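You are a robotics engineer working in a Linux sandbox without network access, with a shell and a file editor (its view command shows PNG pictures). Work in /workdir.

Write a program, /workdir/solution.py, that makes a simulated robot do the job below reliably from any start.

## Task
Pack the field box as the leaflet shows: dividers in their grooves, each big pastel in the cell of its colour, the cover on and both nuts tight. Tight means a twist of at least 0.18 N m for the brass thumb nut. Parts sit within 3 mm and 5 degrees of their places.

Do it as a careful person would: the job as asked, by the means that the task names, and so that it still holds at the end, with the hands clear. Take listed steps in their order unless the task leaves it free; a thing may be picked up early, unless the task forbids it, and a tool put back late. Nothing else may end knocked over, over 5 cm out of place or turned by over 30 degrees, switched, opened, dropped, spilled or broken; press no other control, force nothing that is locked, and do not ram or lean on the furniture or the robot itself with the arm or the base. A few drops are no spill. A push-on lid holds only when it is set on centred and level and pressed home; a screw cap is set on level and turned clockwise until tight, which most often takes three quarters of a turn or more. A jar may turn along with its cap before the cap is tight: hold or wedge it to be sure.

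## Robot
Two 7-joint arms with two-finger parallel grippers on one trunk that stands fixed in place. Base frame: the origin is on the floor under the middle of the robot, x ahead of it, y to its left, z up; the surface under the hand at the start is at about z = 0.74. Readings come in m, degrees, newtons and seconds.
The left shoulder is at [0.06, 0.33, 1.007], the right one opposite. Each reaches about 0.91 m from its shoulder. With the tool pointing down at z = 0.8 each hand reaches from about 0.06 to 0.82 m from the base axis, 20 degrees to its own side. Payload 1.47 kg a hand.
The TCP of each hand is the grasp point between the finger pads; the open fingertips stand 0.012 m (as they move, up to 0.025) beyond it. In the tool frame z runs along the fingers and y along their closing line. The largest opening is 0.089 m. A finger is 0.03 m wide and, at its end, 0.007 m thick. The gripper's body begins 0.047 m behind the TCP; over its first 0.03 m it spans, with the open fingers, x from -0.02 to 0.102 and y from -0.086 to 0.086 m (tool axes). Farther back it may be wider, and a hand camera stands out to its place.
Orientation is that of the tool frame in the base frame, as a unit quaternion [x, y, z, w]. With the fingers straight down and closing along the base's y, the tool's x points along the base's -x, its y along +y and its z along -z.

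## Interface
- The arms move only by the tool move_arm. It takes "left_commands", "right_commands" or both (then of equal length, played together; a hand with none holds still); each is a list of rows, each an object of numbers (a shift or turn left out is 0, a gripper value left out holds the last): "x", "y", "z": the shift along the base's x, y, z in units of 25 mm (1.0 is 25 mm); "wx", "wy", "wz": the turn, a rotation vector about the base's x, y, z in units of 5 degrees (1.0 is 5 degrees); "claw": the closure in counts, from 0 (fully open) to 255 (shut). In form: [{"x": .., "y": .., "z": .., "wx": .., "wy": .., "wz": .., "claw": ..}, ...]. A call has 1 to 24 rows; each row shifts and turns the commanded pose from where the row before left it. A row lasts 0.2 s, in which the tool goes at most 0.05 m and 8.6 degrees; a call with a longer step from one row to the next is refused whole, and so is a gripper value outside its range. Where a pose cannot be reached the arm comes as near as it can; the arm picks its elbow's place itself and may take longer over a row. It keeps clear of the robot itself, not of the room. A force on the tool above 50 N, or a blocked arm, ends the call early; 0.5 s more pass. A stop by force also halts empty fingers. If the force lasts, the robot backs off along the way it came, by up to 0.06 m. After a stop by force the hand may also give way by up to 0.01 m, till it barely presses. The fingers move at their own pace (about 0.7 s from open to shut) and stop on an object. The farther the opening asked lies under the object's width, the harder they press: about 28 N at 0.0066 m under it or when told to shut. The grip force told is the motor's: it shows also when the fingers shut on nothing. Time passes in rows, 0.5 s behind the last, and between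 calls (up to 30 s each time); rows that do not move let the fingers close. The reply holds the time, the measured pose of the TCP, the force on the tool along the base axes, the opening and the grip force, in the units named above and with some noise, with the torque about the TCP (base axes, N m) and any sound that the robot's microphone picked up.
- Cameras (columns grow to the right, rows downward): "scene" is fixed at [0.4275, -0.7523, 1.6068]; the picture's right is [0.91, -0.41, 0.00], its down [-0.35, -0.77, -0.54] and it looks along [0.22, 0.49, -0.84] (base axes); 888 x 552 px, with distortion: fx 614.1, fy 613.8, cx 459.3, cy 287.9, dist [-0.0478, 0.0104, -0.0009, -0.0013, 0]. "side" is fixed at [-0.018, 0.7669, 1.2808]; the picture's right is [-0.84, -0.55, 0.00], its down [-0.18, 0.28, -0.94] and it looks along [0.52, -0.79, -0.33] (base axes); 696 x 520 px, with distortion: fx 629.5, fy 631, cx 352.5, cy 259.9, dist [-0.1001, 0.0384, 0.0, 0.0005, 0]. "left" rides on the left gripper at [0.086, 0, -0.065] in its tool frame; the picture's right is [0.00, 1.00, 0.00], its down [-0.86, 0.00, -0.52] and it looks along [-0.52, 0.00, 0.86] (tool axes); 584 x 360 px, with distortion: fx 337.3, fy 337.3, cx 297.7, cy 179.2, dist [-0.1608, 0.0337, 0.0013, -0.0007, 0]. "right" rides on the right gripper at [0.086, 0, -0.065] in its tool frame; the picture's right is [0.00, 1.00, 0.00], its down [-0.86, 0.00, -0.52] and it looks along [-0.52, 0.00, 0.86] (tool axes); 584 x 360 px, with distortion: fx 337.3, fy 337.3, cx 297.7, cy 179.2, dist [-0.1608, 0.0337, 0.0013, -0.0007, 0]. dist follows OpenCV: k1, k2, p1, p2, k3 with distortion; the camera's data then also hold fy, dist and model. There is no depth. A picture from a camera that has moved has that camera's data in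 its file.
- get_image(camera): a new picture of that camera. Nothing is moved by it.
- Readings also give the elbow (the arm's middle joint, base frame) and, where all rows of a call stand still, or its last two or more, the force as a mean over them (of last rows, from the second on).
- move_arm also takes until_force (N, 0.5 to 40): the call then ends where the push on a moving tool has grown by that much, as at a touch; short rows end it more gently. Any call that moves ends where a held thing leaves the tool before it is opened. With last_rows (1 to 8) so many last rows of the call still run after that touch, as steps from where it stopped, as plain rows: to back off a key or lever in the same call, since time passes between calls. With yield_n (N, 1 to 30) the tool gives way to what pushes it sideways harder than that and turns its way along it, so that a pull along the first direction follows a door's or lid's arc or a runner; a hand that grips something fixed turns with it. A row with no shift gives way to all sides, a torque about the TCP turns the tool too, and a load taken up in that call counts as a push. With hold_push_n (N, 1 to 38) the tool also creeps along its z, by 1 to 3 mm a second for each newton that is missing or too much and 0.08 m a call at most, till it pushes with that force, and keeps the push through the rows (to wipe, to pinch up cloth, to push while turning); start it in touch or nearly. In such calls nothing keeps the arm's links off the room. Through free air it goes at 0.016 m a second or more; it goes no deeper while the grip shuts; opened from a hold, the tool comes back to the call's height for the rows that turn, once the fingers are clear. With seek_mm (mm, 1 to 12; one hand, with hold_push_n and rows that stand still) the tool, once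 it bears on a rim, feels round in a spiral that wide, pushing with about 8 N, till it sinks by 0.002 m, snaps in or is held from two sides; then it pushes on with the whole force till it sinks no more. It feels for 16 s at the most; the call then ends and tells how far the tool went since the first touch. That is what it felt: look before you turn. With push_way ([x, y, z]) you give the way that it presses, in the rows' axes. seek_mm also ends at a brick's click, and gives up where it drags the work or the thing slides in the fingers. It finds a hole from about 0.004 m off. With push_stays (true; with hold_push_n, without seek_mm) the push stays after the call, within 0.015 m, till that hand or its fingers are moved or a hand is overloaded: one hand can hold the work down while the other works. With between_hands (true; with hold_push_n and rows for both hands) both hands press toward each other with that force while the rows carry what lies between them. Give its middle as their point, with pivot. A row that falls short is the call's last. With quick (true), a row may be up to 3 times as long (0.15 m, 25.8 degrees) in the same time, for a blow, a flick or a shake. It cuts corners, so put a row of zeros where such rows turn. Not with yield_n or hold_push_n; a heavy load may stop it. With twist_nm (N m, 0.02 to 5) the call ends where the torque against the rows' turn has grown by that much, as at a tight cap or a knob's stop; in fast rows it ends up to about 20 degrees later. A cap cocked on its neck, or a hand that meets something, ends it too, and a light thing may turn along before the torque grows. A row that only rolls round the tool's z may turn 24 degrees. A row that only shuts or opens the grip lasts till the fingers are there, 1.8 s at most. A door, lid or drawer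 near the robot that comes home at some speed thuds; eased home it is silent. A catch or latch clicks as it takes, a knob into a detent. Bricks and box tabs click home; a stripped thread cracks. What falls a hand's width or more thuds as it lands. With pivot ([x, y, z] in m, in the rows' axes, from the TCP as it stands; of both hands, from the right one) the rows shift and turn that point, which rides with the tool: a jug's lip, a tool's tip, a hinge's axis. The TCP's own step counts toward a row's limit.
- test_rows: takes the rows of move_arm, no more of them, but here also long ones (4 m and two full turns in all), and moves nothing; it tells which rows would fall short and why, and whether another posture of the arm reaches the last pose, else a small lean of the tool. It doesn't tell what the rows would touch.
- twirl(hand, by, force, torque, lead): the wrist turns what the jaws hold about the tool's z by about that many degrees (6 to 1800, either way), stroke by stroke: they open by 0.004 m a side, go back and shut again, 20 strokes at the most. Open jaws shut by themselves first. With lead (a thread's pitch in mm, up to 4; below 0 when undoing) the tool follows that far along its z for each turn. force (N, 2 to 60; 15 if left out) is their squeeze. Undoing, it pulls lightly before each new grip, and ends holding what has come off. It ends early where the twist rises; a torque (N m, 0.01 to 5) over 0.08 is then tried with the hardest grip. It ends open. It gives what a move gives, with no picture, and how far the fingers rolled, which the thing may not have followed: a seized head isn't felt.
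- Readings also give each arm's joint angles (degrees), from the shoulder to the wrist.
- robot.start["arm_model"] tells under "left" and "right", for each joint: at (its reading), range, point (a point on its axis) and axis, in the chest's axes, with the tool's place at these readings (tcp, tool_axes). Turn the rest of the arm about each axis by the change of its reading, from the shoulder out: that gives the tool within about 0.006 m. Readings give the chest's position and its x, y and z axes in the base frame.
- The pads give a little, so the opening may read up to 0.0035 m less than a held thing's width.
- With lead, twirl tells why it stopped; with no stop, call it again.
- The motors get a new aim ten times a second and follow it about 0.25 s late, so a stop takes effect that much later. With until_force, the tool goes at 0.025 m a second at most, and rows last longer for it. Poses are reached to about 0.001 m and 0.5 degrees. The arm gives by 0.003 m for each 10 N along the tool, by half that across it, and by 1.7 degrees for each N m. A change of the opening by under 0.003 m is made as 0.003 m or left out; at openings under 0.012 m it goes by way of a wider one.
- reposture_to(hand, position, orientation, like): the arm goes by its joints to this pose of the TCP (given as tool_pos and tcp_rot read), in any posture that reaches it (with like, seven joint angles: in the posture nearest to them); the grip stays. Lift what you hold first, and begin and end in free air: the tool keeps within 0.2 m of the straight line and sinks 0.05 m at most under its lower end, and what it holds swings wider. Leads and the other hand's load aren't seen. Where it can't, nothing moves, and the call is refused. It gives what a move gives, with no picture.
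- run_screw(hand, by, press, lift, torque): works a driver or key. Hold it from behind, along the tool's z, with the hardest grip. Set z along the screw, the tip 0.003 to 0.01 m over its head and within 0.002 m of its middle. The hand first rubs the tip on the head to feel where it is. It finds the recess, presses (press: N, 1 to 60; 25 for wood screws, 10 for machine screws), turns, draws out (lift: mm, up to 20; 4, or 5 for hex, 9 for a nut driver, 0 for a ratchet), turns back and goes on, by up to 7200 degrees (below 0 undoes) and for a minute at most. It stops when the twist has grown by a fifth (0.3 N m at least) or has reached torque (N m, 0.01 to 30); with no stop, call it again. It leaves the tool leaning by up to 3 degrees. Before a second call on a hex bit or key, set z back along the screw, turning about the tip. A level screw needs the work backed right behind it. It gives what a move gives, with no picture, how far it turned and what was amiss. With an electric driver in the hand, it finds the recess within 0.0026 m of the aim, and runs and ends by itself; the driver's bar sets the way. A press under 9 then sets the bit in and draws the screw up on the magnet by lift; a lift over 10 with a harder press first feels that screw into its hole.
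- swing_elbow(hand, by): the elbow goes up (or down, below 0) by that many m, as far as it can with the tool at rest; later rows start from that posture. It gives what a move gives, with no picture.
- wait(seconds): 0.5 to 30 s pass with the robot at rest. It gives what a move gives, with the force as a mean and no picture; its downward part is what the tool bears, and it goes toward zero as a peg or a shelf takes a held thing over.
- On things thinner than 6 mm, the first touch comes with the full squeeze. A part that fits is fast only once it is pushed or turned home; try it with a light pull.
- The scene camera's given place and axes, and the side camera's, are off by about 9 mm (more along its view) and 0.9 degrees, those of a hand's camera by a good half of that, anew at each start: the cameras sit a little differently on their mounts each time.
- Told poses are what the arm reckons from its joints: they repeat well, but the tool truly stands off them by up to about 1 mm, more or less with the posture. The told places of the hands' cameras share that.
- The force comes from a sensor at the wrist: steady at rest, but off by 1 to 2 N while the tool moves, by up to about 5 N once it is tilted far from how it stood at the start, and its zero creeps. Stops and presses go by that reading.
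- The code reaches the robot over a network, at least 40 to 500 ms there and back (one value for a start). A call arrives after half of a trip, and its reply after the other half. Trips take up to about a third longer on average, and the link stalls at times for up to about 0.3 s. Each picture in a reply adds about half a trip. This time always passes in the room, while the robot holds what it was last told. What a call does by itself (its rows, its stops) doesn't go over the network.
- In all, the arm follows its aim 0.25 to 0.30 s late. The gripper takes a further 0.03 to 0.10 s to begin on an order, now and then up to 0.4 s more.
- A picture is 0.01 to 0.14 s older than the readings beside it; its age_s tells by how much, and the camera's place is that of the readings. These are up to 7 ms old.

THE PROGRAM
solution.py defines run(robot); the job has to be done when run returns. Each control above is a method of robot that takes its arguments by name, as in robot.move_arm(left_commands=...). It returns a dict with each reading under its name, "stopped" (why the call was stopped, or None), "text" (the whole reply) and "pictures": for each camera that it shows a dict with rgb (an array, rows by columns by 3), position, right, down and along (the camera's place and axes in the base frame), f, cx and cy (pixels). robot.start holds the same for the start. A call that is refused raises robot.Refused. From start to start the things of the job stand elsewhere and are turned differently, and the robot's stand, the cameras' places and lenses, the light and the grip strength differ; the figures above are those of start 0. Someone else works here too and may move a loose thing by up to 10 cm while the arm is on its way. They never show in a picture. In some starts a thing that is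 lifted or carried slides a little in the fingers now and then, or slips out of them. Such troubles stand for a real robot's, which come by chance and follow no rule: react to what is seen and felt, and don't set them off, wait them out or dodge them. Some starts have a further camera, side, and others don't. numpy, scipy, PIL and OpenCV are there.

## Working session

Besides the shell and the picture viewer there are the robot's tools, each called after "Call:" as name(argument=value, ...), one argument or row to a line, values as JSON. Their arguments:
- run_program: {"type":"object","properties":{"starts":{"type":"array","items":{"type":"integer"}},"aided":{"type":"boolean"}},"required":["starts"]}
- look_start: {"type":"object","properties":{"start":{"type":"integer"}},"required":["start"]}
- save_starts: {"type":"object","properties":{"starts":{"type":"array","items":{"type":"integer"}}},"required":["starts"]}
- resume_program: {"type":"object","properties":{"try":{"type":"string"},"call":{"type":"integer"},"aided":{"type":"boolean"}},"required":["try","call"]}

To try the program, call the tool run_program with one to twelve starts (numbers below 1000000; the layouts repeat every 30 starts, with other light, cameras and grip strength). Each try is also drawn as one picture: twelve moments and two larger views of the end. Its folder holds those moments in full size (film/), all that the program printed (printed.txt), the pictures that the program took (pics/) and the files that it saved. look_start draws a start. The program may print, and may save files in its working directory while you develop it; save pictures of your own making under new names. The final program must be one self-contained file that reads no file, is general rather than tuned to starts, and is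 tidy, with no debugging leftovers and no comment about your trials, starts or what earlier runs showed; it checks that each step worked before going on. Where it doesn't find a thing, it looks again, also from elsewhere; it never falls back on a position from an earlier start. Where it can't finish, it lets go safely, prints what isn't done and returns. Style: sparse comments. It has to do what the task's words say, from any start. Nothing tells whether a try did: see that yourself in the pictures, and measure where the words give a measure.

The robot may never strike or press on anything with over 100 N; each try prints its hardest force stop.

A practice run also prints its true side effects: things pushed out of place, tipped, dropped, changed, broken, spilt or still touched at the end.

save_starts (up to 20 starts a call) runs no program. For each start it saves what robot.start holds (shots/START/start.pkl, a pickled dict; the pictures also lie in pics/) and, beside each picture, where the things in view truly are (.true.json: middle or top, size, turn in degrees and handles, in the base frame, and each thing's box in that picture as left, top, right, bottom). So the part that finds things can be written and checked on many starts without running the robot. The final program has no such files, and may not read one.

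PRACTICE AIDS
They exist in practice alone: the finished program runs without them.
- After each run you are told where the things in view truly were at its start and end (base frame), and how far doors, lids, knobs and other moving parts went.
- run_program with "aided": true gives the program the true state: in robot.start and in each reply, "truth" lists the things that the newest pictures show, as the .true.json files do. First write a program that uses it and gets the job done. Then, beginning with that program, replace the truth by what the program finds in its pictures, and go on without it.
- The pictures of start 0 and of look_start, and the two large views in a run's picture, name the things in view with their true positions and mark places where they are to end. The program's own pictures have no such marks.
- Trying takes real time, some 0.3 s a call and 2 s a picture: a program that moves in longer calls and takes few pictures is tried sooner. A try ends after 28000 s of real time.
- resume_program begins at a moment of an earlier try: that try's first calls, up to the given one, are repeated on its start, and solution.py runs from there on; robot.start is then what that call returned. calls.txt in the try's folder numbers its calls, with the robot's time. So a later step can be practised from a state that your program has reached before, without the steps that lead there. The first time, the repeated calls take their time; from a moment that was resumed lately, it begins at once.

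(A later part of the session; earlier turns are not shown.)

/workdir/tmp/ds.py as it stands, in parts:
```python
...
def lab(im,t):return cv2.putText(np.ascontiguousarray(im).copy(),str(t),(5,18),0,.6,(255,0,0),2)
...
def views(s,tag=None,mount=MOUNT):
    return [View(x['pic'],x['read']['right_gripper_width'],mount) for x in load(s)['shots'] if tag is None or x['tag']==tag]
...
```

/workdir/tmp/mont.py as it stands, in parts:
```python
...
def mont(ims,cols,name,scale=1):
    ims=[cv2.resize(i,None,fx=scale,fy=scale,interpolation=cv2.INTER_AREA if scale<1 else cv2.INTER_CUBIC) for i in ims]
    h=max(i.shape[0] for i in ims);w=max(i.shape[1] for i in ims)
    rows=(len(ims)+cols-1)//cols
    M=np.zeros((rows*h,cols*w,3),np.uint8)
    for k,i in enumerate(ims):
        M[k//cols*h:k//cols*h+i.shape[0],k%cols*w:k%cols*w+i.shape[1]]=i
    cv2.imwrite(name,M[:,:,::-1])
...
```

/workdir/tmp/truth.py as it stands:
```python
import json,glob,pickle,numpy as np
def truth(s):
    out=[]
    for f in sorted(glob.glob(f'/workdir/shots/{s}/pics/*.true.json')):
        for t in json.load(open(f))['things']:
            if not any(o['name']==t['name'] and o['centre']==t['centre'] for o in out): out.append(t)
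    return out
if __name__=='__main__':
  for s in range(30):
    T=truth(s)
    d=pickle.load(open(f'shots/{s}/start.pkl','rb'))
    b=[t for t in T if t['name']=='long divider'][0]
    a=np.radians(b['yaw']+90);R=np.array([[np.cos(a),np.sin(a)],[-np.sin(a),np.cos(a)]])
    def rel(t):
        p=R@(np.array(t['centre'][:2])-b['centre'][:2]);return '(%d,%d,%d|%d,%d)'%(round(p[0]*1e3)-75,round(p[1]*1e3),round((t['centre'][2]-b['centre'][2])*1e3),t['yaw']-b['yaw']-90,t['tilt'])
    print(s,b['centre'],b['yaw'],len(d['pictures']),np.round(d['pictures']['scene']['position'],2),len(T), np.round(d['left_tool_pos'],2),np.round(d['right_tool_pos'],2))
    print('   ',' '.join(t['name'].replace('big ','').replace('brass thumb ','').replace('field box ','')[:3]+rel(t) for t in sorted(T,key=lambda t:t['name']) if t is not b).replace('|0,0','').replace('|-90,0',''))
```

```bash
cd /workdir; python3 tmp/truth.py; cat tmp/t5.py; cat tmp/t3.py | head -60; cat tmp/mont.py
```

```text
0 [0.598, -0.2, 0.763] -90.0 4 [ 0.43 -0.75  1.61] 16 [0.46 0.05 1.  ] [ 0.44 -0.42  1.07]
    blu(95,-284,-2) bro(95,-227,-2) gre(-64,-394,-6|-69,17) ora(95,-341,-2) pur(-5,-227,-2) red(-41,-166,-1|-69,12) tea(95,-170,-2) yel(-5,-284,-2) nut(-198,-63,-16|106,0) nut(-191,-173,-16|-57,0) cov(68,255,4) pac(0,0,-14) sho(-60,260,0) sho(-118,260,0) sho(-105,-260,0)
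1 [0.598, -0.2, 0.763] -90.0 4 [0.67 0.81 1.69] 15 [0.39 0.04 1.08] [ 0.36 -0.29  1.1 ]
    blu(95,-284,-2) bro(95,-227,-2) gre(-149,-212,-2|75,0) ora(95,-341,-2) pur(-47,-232,-2|69,0) red(-5,-170,-2) tea(95,-170,-2) yel(-154,-330,-2|-41,0) nut(-191,-27,-16|104,0) nut(-175,145,-16|49,0) cov(68,255,4) sho(-60,260,0) sho(-118,260,0) sho(-105,-260,0)
2 [0.598, -0.2, 0.763] -90.0 4 [ 0.44 -0.81  1.59] 16 [ 0.46 -0.02  1.01] [ 0.41 -0.33  1.04]
    blu(-95,-385,-3|83,24) bro(95,-227,-2) gre(-171,-244,-5|-18,19) ora(134,-341,-1|-119,8) pur(-5,-227,-2) red(-58,-163,-2|-12,0) tea(95,-170,-2) yel(-57,-299,-2|-163,0) nut(-207,35,-16|50,0) nut(-172,-196,-13|-18,23) cov(68,255,4) pac(0,0,-14) sho(-60,260,0) sho(-118,260,0) sho(-105,-260,0)
3 [0.598, -0.2, 0.763] -90.0 4 [ 0.43 -0.77  1.63] 16 [0.46 0.06 1.01] [ 0.39 -0.45  1.04]
    blu(126,-295,-2|-87,0) bro(95,-227,-2) gre(-30,-371,-2|-72,9) ora(110,-367,-1|13,9) pur(-5,-227,-2) red(-58,-171,-2|-151,0) tea(95,-170,-2) yel(-199,-220,-13|-123,176) nut(-171,-96,-12|26,46) nut(-171,-152,-13|-60,24) cov(68,255,4) pac(0,0,-14) sho(-60,260,0) sho(-118,260,0) sho(-105,-260,0)
4 [0.598, -0.2, 0.763] -90.0 4 [0.76 0.53 1.49] 16 [ 0.46 -0.01  1.  ] [ 0.24 -0.69  1.05]
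    blu(-195,-268,-13|-95,179) bro(95,-227,-2) gre(-62,-418,-13|176,179) ora(77,-394,-6|42,22) pur(-5,-227,-2) red(-5,-170,-2) tea(87,-143,-2|175,6) yel(66,-296,-1|101,9) nut(-180,188,-16|-42,0) nut(-229,-87,-16|129,0) cov(65,272,4|84,0) pac(0,0,-14) sho(-60,260,0) sho(-118,260,0) sho(-105,-260,0)
5 [0.598, -0.2, 0.763] -90.0 4 [0.62 0.35 1.65] 16 [0.46 0.03 1.02] [ 0.4  -0.46  1.1 ]
    blu(95,-284,-2) bro(95,-227,-2) gre(-167,-222,-4|-176,22) ora(56,-349,-2|84,0) pur(-5,-227,-2) red(-5,-170,-2) tea(-70,-125,-2|-169,0) yel(-5,-284,-2) nut(-158,179,-5|-76,0) nut(-156,-127,-5|-5,0) cov(68,255,4) pac(0,0,-14) sho(-60,260,0) sho(-118,260,0) sho(-105,-260,0)
6 [0.598, -0.2, 0.763] -90.0 4 [0.66 0.54 1.38] 16 [0.46 0.   1.01] [ 0.44 -0.46  1.  ]
    blu(95,-284,-2) bro(39,-164,-2|88,0) gre(27,-425,-13|-17,149) ora(95,-341,-2) pur(-5,-227,-2) red(-46,-105,-2|89,0) tea(95,-170,-2) yel(-193,-248,-13|-99,176) nut(-214,139,-16|16,0) nut(-126,-113,-5|82,0) cov(68,255,4) pac(0,0,-14) sho(-60,260,0) sho(-118,260,0) sho(-105,-260,0)
7 [0.548, -0.25, 0.763] -90.0 4 [ 0.37 -0.82  1.68] 16 [ 0.39 -0.03  1.05] [ 0.37 -0.52  1.09]
    blu(-152,-316,-2|-38,0) bro(95,-227,-2) gre(116,-420,-13|14,179) ora(95,-341,-2) pur(-5,-227,-2) red(-44,-161,-2|-71,0) tea(95,-170,-2) yel(-46,-275,-2|156,0) nut(-142,81,-5|-171,0) nut(-211,11,-16|-62,0) cov(76,253,4|86,0) pac(0,0,-14) sho(-60,260,0) sho(-118,260,0) sho(-105,-260,0)
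8 [0.598, -0.2, 0.763] -90.0 4 [0.67 0.7  1.76] 16 [0.46 0.04 1.01] [ 0.37 -0.42  1.11]
    blu(-50,-324,-2|-91,0) bro(95,-227,-2) gre(34,-343,-2|-103,0) ora(-156,-260,-2|91,0) pur(-5,-227,-2) red(-5,-170,-2) tea(95,-170,-2) yel(-171,-334,-5|147,19) nut(-206,241,-16|-111,0) nut(-215,-179,-16|-152,0) cov(68,255,4) pac(0,0,-14) sho(-60,260,0) sho(-118,260,0) sho(-105,-260,0)
9 [0.598, -0.2, 0.763] -90.0 4 [0.78 0.5  1.49] 15 [ 0.46 -0.    1.1 ] [ 0.37 -0.38  1.07]
    blu(95,-284,-2) bro(95,-227,-2) gre(-54,-337,-2|73,0) ora(95,-341,-2) pur(17,-230,-1|172,22) red(-5,-170,-2) tea(95,-170,-2) yel(-166,-230,-3|1,22) nut(-172,-1,-11|-88,90) nut(-214,239,-16|115,0) cov(68,255,4) sho(-60,260,0) sho(-118,260,0) sho(-105,-260,0)
10 [0.548, -0.25, 0.763] -90.0 4 [ 0.66 -0.82  1.67] 16 [ 0.39 -0.04  1.07] [ 0.42 -0.44  1.02]
    blu(95,-284,-2) bro(95,-227,-2) gre(25,-370,-2|94,5) ora(105,-393,-6|129,20) pur(-5,-227,-2) red(-5,-170,-2) tea(95,-170,-2) yel(-69,-377,-2|28,0) nut(-154,173,-5|82,0) nut(-128,-123,-5|75,0) cov(68,255,4) pac(0,0,-14) sho(-60,260,0) sho(-118,260,0) sho(-105,-260,0)
11 [0.598, -0.2, 0.763] -90.0 4 [0.75 0.41 1.61] 15 [0.46 0.02 1.1 ] [ 0.44 -0.46  1.04]
    blu(95,-284,-2) bro(95,-227,-2) gre(27,-323,-2|-110,5) ora(-58,-321,-2|-101,0) pur(-38,-226,-2|175,0) red(-5,-170,-2) tea(95,-170,-2) yel(-174,-241,-6|166,16) nut(-179,-31,-16|-52,0) nut(-185,-140,-16|22,0) cov(65,282,4|98,0) sho(-60,260,0) sho(-118,260,0) sho(-105,-260,0)
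12 [0.548, -0.2, 0.763] -90.0 4 [0.76 0.42 1.47] 16 [0.46 0.01 1.04] [ 0.45 -0.46  1.02]
    blu(16,-395,-13|-180,0) bro(95,-227,-2) gre(-172,-322,-5|145,38) ora(-67,-416,-13|-152,175) pur(-54,-238,-2|-163,0) red(-5,-170,-2) tea(95,-170,-2) yel(-5,-284,-2) nut(-170,-117,-12|78,47) nut(-127,119,-5|154,0) cov(68,255,4) pac(0,0,-14) sho(-60,260,0) sho(-118,260,0) sho(-105,-260,0)
13 [0.598, -0.2, 0.763] -90.0 4 [ 0.42 -0.76  1.61] 16 [0.52 0.   1.05] [ 0.4  -0.37  1.04]
    blu(126,-280,-2|-178,9) bro(95,-227,-2) gre(-110,-409,-13|155,149) ora(0,-396,-13|4,0) pur(-5,-227,-2) red(-5,-170,-2) tea(95,-170,-2) yel(-48,-301,-2|83,0) nut(-123,-150,-5|89,0) nut(-213,11,-16|-36,0) cov(68,255,4) pac(0,0,-14) sho(-60,260,0) sho(-118,260,0) sho(-105,-260,0)
14 [0.598, -0.2, 0.763] -90.0 4 [0.68 0.4  1.58] 16 [ 0.46 -0.    1.02] [ 0.47 -0.37  1.04]
    blu(68,-400,-13|10,27) bro(95,-227,-2) gre(-17,-395,-13|-8,0) ora(-57,-267,-2|-178,0) pur(-5,-227,-2) red(-5,-170,-2) tea(95,-170,-2) yel(-172,-315,-5|-10,17) nut(-70,-158,-5|171,0) nut(-169,-80,-11|-36,53) cov(68,255,4) pac(0,0,-14) sho(-60,260,0) sho(-118,260,0) sho(-105,-260,0)
15 [0.598, -0.2, 0.763] -90.0 4 [ 0.72 -0.77  1.6 ] 16 [0.46 0.06 1.02] [ 0.43 -0.48  1.01]
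    blu(95,-284,-2) bro(95,-227,-2) gre(-179,-219,-13|-105,31) ora(-30,-395,-6|-40,31) pur(-5,-227,-2) red(-5,-170,-2) tea(95,-170,-2) yel(-5,-284,-2) nut(-137,-76,-5|153,0) nut(-107,132,-5|65,0) cov(68,255,4) pac(0,0,-14) sho(-60,260,0) sho(-118,260,0) sho(-105,-260,0)
16 [0.598, -0.2, 0.763] -90.0 4 [0.69 0.84 1.73] 16 [0.52 0.04 1.03] [ 0.42 -0.35  1.05]
    blu(-68,-399,-12|12,71) bro(95,-227,-2) gre(70,-340,-2|178,0) ora(49,-423,-13|179,175) pur(-5,-227,-2) red(-5,-170,-2) tea(-68,-199,-2|-94,0) yel(-5,-284,-2) nut(-170,116,-12|-31,47) nut(-171,60,-13|-179,24) cov(62,343,4|-99,0) pac(0,0,-14) sho(-60,260,0) sho(-118,260,0) sho(-105,-260,0)
17 [0.548, -0.3, 0.763] -90.0 4 [-0.17  0.32  1.7 ] 15 [ 0.46 -0.02  1.1 ] [ 0.29 -0.41  1.04]
    blu(94,-284,-2) bro(-53,-156,-2|-82,0) gre(31,-308,-2|101,0) ora(-144,-258,-2|-114,0) pur(-54,-237,-2|172,0) red(30,-163,-2|-95,29) tea(113,-197,-2|-166,9) yel(-130,-419,-12|141,101) nut(-115,-17,-5|171,0) nut(-113,-137,-5|-33,0) cov(68,255,4) sho(-60,260,0) sho(-118,260,0) sho(-105,-260,0)
18 [0.598, -0.25, 0.763] -90.0 4 [ 0.41 -0.85  1.62] 15 [ 0.39 -0.02  1.1 ] [ 0.41 -0.5   1.03]
    blu(18,-339,-2|7,6) bro(95,-227,-2) gre(-90,-374,-2|137,0) ora(103,-395,-13|-4,0) pur(-5,-227,-2) red(23,-149,-2|147,8) tea(95,-170,-2) yel(-151,-236,-2|147,0) nut(-218,131,-16|-28,0) nut(-217,-12,-16|-67,0) cov(68,255,4) sho(-60,260,0) sho(-118,260,0) sho(-105,-260,0)
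19 [0.598, -0.2, 0.763] -90.0 4 [0.78 0.43 1.49] 16 [ 0.46 -0.02  1.04] [ 0.41 -0.35  1.03]
    blu(61,-339,-2|-79,0) bro(95,-227,-2) gre(19,-419,-13|-150,179) ora(-64,-348,-2|82,0) pur(-5,-227,-2) red(-5,-170,-2) tea(95,-170,-2) yel(-5,-284,-2) nut(-213,84,-16|159,0) nut(-222,8,-16|90,0) cov(68,255,4) pac(0,0,-14) sho(-60,260,0) sho(-118,260,0) sho(-105,-260,0)
20 [0.598, -0.2, 0.763] -90.0 4 [0.79 0.41 1.6 ] 15 [ 0.39 -0.02  1.1 ] [ 0.24 -0.69  1.09]
    blu(132,-300,-2|-67,0) bro(95,-227,-2) gre(-39,-355,-1|74,28) ora(72,-394,-13|-173,0) pur(-5,-227,-2) red(-5,-170,-2) tea(95,-170,-2) yel(38,-334,-2|28,0) nut(-202,16,-16|163,0) nut(-129,149,-5|11,0) cov(68,255,4) sho(-60,260,0) sho(-118,260,0) sho(-105,-260,0)
21 [0.598, -0.2, 0.763] -90.0 4 [ 0.18 -0.74  1.53] 16 [0.46 0.02 1.03] [ 0.42 -0.4   1.09]
    blu(94,-284,-2) bro(95,-227,-2) gre(-175,-245,-6|177,17) ora(59,-346,-2|99,0) pur(-5,-227,-2) red(-5,-170,-2) tea(95,-170,-2) yel(-47,-283,-1|-4,28) nut(-215,-134,-16|61,0) nut(-114,37,-5|-136,0) cov(68,255,4) pac(0,0,-14) sho(-60,260,0) sho(-118,260,0) sho(-105,-260,0)
22 [0.598, -0.2, 0.763] -90.0 4 [0.36 0.51 1.4 ] 16 [0.46 0.02 1.02] [ 0.42 -0.33  1.05]
    blu(95,-284,-2) bro(95,-227,-2) gre(-152,-340,-2|-112,0) ora(64,-362,-1|-99,9) pur(-5,-227,-2) red(-34,-154,-2|-108,9) tea(95,-170,-2) yel(-193,-222,-13|-106,151) nut(-176,12,-11|-80,90) nut(-116,125,-5|-28,0) cov(68,255,4) pac(0,0,-14) sho(-60,260,0) sho(-118,260,0) sho(-105,-260,0)
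23 [0.548, -0.25, 0.763] -90.0 4 [0.68 0.65 1.81] 15 [ 0.39 -0.02  1.1 ] [ 0.39 -0.51  1.08]
    blu(68,-309,-2|-14,0) bro(131,-229,-1|67,9) gre(-152,-290,-2|50,0) ora(92,-419,-13|173,175) pur(27,-185,-2|75,0) red(-56,-176,-2|33,0) tea(95,-170,-2) yel(-66,-291,-2|92,0) nut(-122,-83,-5|-1,0) nut(-133,58,-5|180,0) cov(57,261,4|102,0) sho(-60,260,0) sho(-118,260,0) sho(-105,-260,0)
24 [0.598, -0.2, 0.763] -90.0 4 [ 0.42 -0.78  1.61] 16 [0.46 0.03 1.1 ] [ 0.44 -0.36  1.04]
    blu(94,-284,-2) bro(95,-227,-2) gre(1,-394,-6|109,17) ora(60,-388,-4|-80,20) pur(-5,-227,-2) red(-67,-150,-2|102,0) tea(95,-170,-2) yel(29,-281,-1|-94,29) nut(-151,16,-5|-17,0) nut(-226,201,-16|120,0) cov(68,255,4) pac(0,0,-14) sho(-60,260,0) sho(-118,260,0) sho(-105,-260,0)
25 [0.548, -0.25, 0.763] -90.0 4 [0.68 0.6  1.79] 15 [ 0.39 -0.04  1.09] [ 0.36 -0.44  1.1 ]
    blu(134,-325,-2|-88,0) bro(95,-227,-2) gre(-104,-385,-3|-112,25) ora(-174,-314,-6|-138,31) pur(-5,-227,-2) red(-59,-155,-2|-111,0) tea(42,-160,-2|-45,0) yel(55,-391,-13|0,3) nut(-122,-49,-5|92,0) nut(-156,212,-5|53,0) cov(68,255,4) sho(-60,260,0) sho(-118,260,0) sho(-105,-260,0)
26 [0.598, -0.2, 0.763] -90.0 4 [ 0.44 -0.7   1.66] 16 [0.39 0.05 1.06] [ 0.42 -0.42  1.01]
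    blu(71,-283,-1|4,23) bro(95,-227,-2) gre(-74,-338,-2|97,0) ora(95,-341,-2) pur(-5,-227,-2) red(-37,-176,-1|-165,22) tea(59,-168,-2|82,0) yel(-168,-273,-4|-6,20) nut(-207,6,-16|-103,0) nut(-196,-101,-16|-84,0) cov(68,255,4) pac(0,0,-14) sho(-60,260,0) sho(-118,260,0) sho(-105,-260,0)
27 [0.598, -0.25, 0.763] -90.0 4 [0.66 0.26 1.64] 16 [ 0.39 -0.05  1.06] [ 0.43 -0.41  1.06]
    blu(-32,-364,-2|-63,10) bro(-70,-198,-2|-85,0) gre(-195,-284,-13|-105,151) ora(54,-362,-2|99,0) pur(-5,-227,-2) red(-5,-170,-2) tea(95,-170,-2) yel(48,-287,-2|85,0) nut(-98,-136,-5|9,0) nut(-201,-18,-16|110,0) cov(68,255,4) pac(0,0,-14) sho(-60,260,0) sho(-118,260,0) sho(-105,-260,0)
28 [0.598, -0.2, 0.763] -90.0 4 [ 0.69 -0.75  1.67] 16 [0.46 0.06 1.01] [ 0.43 -0.43  1.06]
    blu(-82,-389,-5|-71,19) bro(95,-227,-2) gre(34,-361,-2|80,0) ora(100,-390,-7|161,33) pur(-5,-227,-2) red(-63,-176,-2|-85,0) tea(95,-170,-2) yel(60,-289,-1|-167,8) nut(-214,-88,-16|75,0) nut(-204,133,-16|122,0) cov(59,265,4|-85,0) pac(0,0,-14) sho(-60,260,0) sho(-118,260,0) sho(-105,-260,0)
29 [0.598, -0.2, 0.763] -90.0 4 [0.69 0.55 1.43] 16 [ 0.46 -0.02  1.08] [ 0.4  -0.35  1.04]
    blu(110,-395,-13|-173,0) bro(95,-227,-2) gre(-218,-367,-13|124,0) ora(95,-341,-2) pur(-5,-227,-2) red(-5,-170,-2) tea(95,-170,-2) yel(-159,-247,-2|99,0) nut(-184,159,-16|-144,0) nut(-182,209,-16|-30,0) cov(68,255,4) pac(0,0,-14) sho(-60,260,0) sho(-118,260,0) sho(-105,-260,0)
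import sys;sys.path.insert(0,'/workdir/tmp')
from ds import *
import time
ims=[];G=[]
for s in STARTS:
    V,B,off=calviews(s);D=load(s);out=[]
    for k,x in enumerate(D['shots']):
        if not x['tag'].endswith('pastel'):continue
        col=x['tag'].split()[1];t=[t for t in x['truth'] if t['name']==x['tag']][0];c=np.array(t['centre'])+off
        vs=V[k:k+2];t0=time.time();I=[v.like(col) for v in vs]
        sc,T=vs[0].scan(I[0],np.r_[c[:2],.762],.15,(.056,.02),np.arange(0,180,10))[0]
        T1,q1=fit(vs[:1],PASTEL,T,spread(5,(.01,12,10)),(10,6,4,3),I[:1])
        T2,q2=fit(vs,PASTEL,T1,spread(8,(.01,15,10)),(20,10,6,4,3),I)
        T3,q3=fit(vs,PASTEL,T2,spread(1,(.01,3,3)),(2.5,2.5))
        def e(T):return '(%4.1f %4.1f %4.1f y%4.1f p%3.0f)'%(*(T[:3,3]-c)*1e3,(heading(T[:3,0])-t['yaw']+90)%180-90,abs(90-angle(T[:3,0],Z)))
        print(s,'%6s %.2f'%(col,sc),e(T1),'%.2f'%q1,e(T2),'%.2f'%q2,e(T3),'%.2f'%q3,t['tilt'],'%.1f'%(time.time()-t0))
        G.append([vs,T3,I])
        if col=='brown' or q2<.7:
            ims+=[draw(v,[(PASTEL,T2)],crop=(c,80)) for v in vs];w=copy.copy(vs[1]);w.rgb=np.dstack([I[1]*255]*3);ims.append(draw(w,[],crop=(c,80)))
mont(ims[:36],6,'tmp/a.png',.95)
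d=fit_dims(pastel_shape,dict(a=11.2,b=10,half=29.8,end=2.5,face=2.5),[g[:2] for g in G[::2]],spread(2,(.01,3,3)),reach=2.5)
import sys;sys.path.insert(0,'/workdir/tmp')
from ds import *
M=pickle.load(open('tmp/cal.pkl','rb'))
from collections import defaultdict
C=defaultdict(list);rng=np.random.default_rng(0)
for s in STARTS:
    D=load(s);V=views(s,None,M[s][0]);B=M[s][1];b=B[:3,3]
    def get(v,P):
        P=P[v.shows(P)];return sample(cv2.GaussianBlur(v.rgb,(0,0),1.2),v.project(P)) if len(P) else np.zeros((0,3))
    board=np.c_[b[0]+rng.uniform(-.2,-.16,200),b[1]+rng.uniform(0,.15,200),np.full(200,.751)]
    wb=np.median(np.concatenate([get(v,board) for v in V[:3]]),0);print(s,wb.round())
    for v,x in zip(V,D['shots']):
        def add(n,P):C[n].append(get(v,P)/wb)
        add('board',board[:20]);add('table',np.c_[b[0]+rng.uniform(-.35,-.3,20),b[1]+rng.uniform(-.2,.1,20),np.full(20,.74)])
        add('felt',b+np.c_[rng.uniform(-.005,.005,20),rng.uniform(-.07,.07,20),np.full(20,-.025)]) if x['tag']=='box' else 0
        add('cloth',b+np.c_[rng.uniform(.15,.2,20),rng.uniform(.17,.22,20),np.full(20,0)]) if x['tag']=='box' else 0
        add('box',b+np.c_[rng.uniform(-.07,.07,20),rng.choice([-1,1],20)*rng.uniform(.092,.106,20),np.zeros(20)])
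        for t in x['truth']:
            c=np.array(t['centre']);n=t['name'];R=spin(Z,t.get('yaw',0))
            if 'yaw' not in t:C.setdefault('odd',[np.ones((1,3))]);odd=t;continue
            if 'pastel' in n:add(n.split()[1],c+np.c_[rng.uniform(-.02,.02,20),rng.uniform(-.006,.006,20),np.zeros(20)]@R.T)
            if 'nut' in n:add('nut',c+ring(.007,.007,0.004,12))
            if 'cover' in n:add('handle',c+np.c_[rng.uniform(-.03,.03,20),rng.uniform(-.003,.003,20),np.full(20,.015)]@R.T);add('cover',c+np.c_[rng.uniform(-.09,.09,20),rng.uniform(.05,.07,20),np.full(20,-.011)]@R.T)
            if 'divider' in n:add('divider',c+np.c_[rng.uniform(-.06,.06,10),np.zeros(10),np.full(10,.011)]@R.T)
im=np.full((1000,1400,3),255,np.uint8)
for n,c in C.items():
    c=np.concatenate(c);f=(c-c.mean(1,keepdims=True))/(c.mean(1,keepdims=True)+.015);u=(f[:,0]-f[:,1]);w=(f[:,0]+f[:,1])/2-f[:,2]
    print('%8s'%n,len(c),np.median(c,0).round(2),'u',np.percentile(u,[2,10,50,90,98]).round(2),'w',np.percentile(w,[2,10,50,90,98]).round(2),'L',np.percentile(c.mean(1),[2,10,50,90,98]).round(2))
    col=tuple(int(x) for x in np.clip(np.median(c,0)*150,0,255))
    for a,bb in zip(u[::3],w[::3]):cv2.circle(im,(int(550+a*350),int(550-bb*300)),1,col,-1)
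    cv2.putText(im,n,(int(550+np.median(u)*350),int(550-np.median(w)*300)),0,.5,(0,0,0),1)
mont([im],1,'tmp/a.png')
print(odd)
import pickle,numpy as np,cv2,sys
def mont(ims,cols,name,scale=1):
    ims=[cv2.resize(i,None,fx=scale,fy=scale,interpolation=cv2.INTER_AREA if scale<1 else cv2.INTER_CUBIC) for i in ims]
    h=max(i.shape[0] for i in ims);w=max(i.shape[1] for i in ims)
    rows=(len(ims)+cols-1)//cols
    M=np.zeros((rows*h,cols*w,3),np.uint8)
    for k,i in enumerate(ims):
        M[k//cols*h:k//cols*h+i.shape[0],k%cols*w:k%cols*w+i.shape[1]]=i
    cv2.imwrite(name,M[:,:,::-1])
if __name__=='__main__':
    for g in range(2):
        ims=[]
        for s in range(g*9,g*9+9):
            d=pickle.load(open(f'shots/{s}/start.pkl','rb'))
            im=d['pictures']['scene']['rgb'].copy()
            cv2.putText(im,str(s),(10,40),0,1.2,(255,0,0),2)
            ims.append(im)
        mont(ims,3,f'tmp/m{g}.png',0.7)
```

View /workdir/start0/pics/000_scene.png

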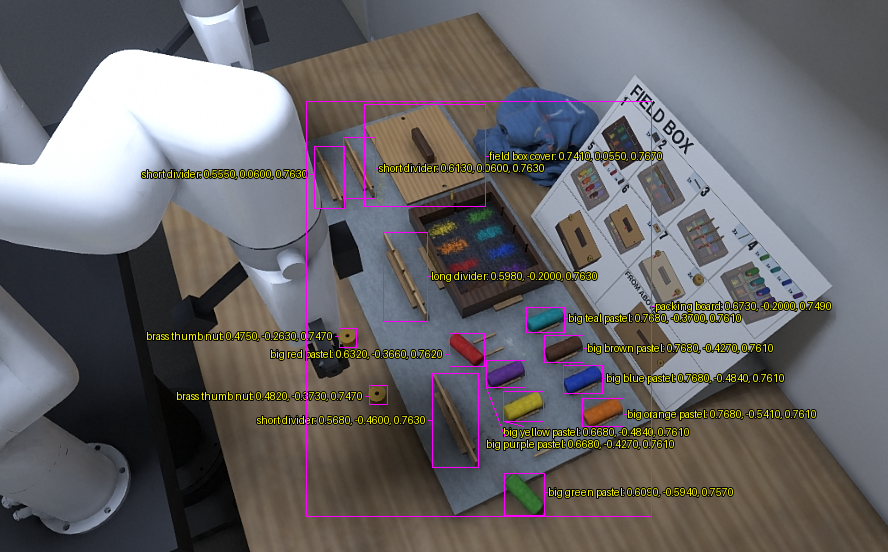

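```bash
cd /workdir; cat > tmp/t6.py <<'E'
import sys;sys.path.insert(0,'/workdir/tmp')
from ds import *
ims=[]
for s in (2,17,25):
    V=views(s)
    ims+=[lab(v.rgb.astype(np.uint8),s) for v in V[:4]]
mont(ims,4,'tmp/a.png',.8)
E
python3 tmp/t6.py; cat tmp/t2.py; cat tmp/t4.py
```

```text
import sys;sys.path.insert(0,'/workdir/tmp')
from ds import *
import core
M=pickle.load(open('tmp/cal.pkl','rb'))
G=[[[v],M[s][1]] for s in (2,3,9,12,16,23) for v in views(s,'box',M[s][0])]
def mk(**k):
    return box_shape(**k)
d=fit_dims(mk,dict(inner_x=70.01,inner_y=86.01,groove=2.4,deep=3.5,outer_x=79.01,pitch=44.01,stud=100),G,spread(1,.3))
def finger(pad_y=44.4,pad_z=10.4,pad_x=14,plate_y=51.4,plate_z=12.4,rib_y=58,plate_x=15,rib_x=8):
    L=[]
    for s in (1,-1):
        L+=[[(11,s*pad_y,pad_z),(-11,s*pad_y,pad_z)],[(-pad_x,s*pad_y,6),(-pad_x,s*pad_y,-14.5)],[(plate_x,s*plate_y,10),(plate_x,s*plate_y,-2)],[(plate_x,s*47.5,plate_z),(plate_x,s*50,plate_z)],[(rib_x,s*rib_y,-3),(rib_x,s*rib_y,-20)]]
    return Shape(L,spacing=2.03)
core.hand_blocks=lambda *a:[]
G=[]
for s in STARTS:
    V=views(s,'survey',M[s][0]);V[0].image=np.median([x.image for x in V],0).astype(np.float32);G.append([V[:1],np.eye(4),'tool'])
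d=fit_dims(finger,dict(pad_y=44.4,pad_z=10.4,pad_x=14,plate_y=51.4,plate_z=12.4,rib_y=58),G,spread(.5,.1),reach=5,its=6)
d=fit_dims(finger,d,G,spread(1,.1),reach=2.5,its=4)
for s,g in zip(STARTS,G):print(s,fmt(g[1]),fmt(inverse(true_box(s))@M[s][1]))
import sys;sys.path.insert(0,'/workdir/tmp')
from ds import *
M=pickle.load(open('tmp/cal.pkl','rb'))
G={'long':[],'short':[],'cover':[]}
for s in (2,3,9,12,16,23):
  V=views(s,None,M[s][0]);D=load(s)
  for t in D['truth']:
    c=np.array(t['centre'])+M[s][1][:3,3]-true_box(s)[:3,3]+[0,0,.001];n=t['name']
    vs=[v for v,x in zip(V,D['shots']) if x['tag'].startswith(n) and np.linalg.norm((v.tool[:3,3]-c)[:2])<.13 and x['read']['right_joint angles'][5]>0]
    if 'long' in n:G['long'].append([vs,frame(c+[0,0,.0125],spin(Z,90))])
    if 'short' in n and c[1]<-.3 and vs:G['short'].append([vs,frame(c+[0,0,.0125],spin(Z,90))])
    if 'cover' in n:G['cover'].append([vs,frame(c-[0,0,.011],spin(Z,t['yaw']+90))])
for k,mk,d in (('long',lambda **k:divider_shape(notches=(-44,0,44),**k),dict(half=89.1,stand=59.3,thick=2.01,gap=2.3,wide=10.6,batten=8)),('short',lambda **k:divider_shape(notches=(),**k),dict(half=73.1,stand=49.3,thick=2.01,wide=10.6,batten=8)),('cover',cover_shape,dict(x=79.1,y=110.1,hole=3.5,at=100,hx=8.1,hy=40.1,hz=26.1))):
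    d=fit_dims(mk,d,G[k],spread((2,2,.1),(.1,.1,1)),reach=4,verbose=False);fit_dims(mk,d,G[k],spread((2,2,.3),(.1,.1,1)),reach=2.5)
    print([fmt(g[1]) for g in G[k]][:3])
```

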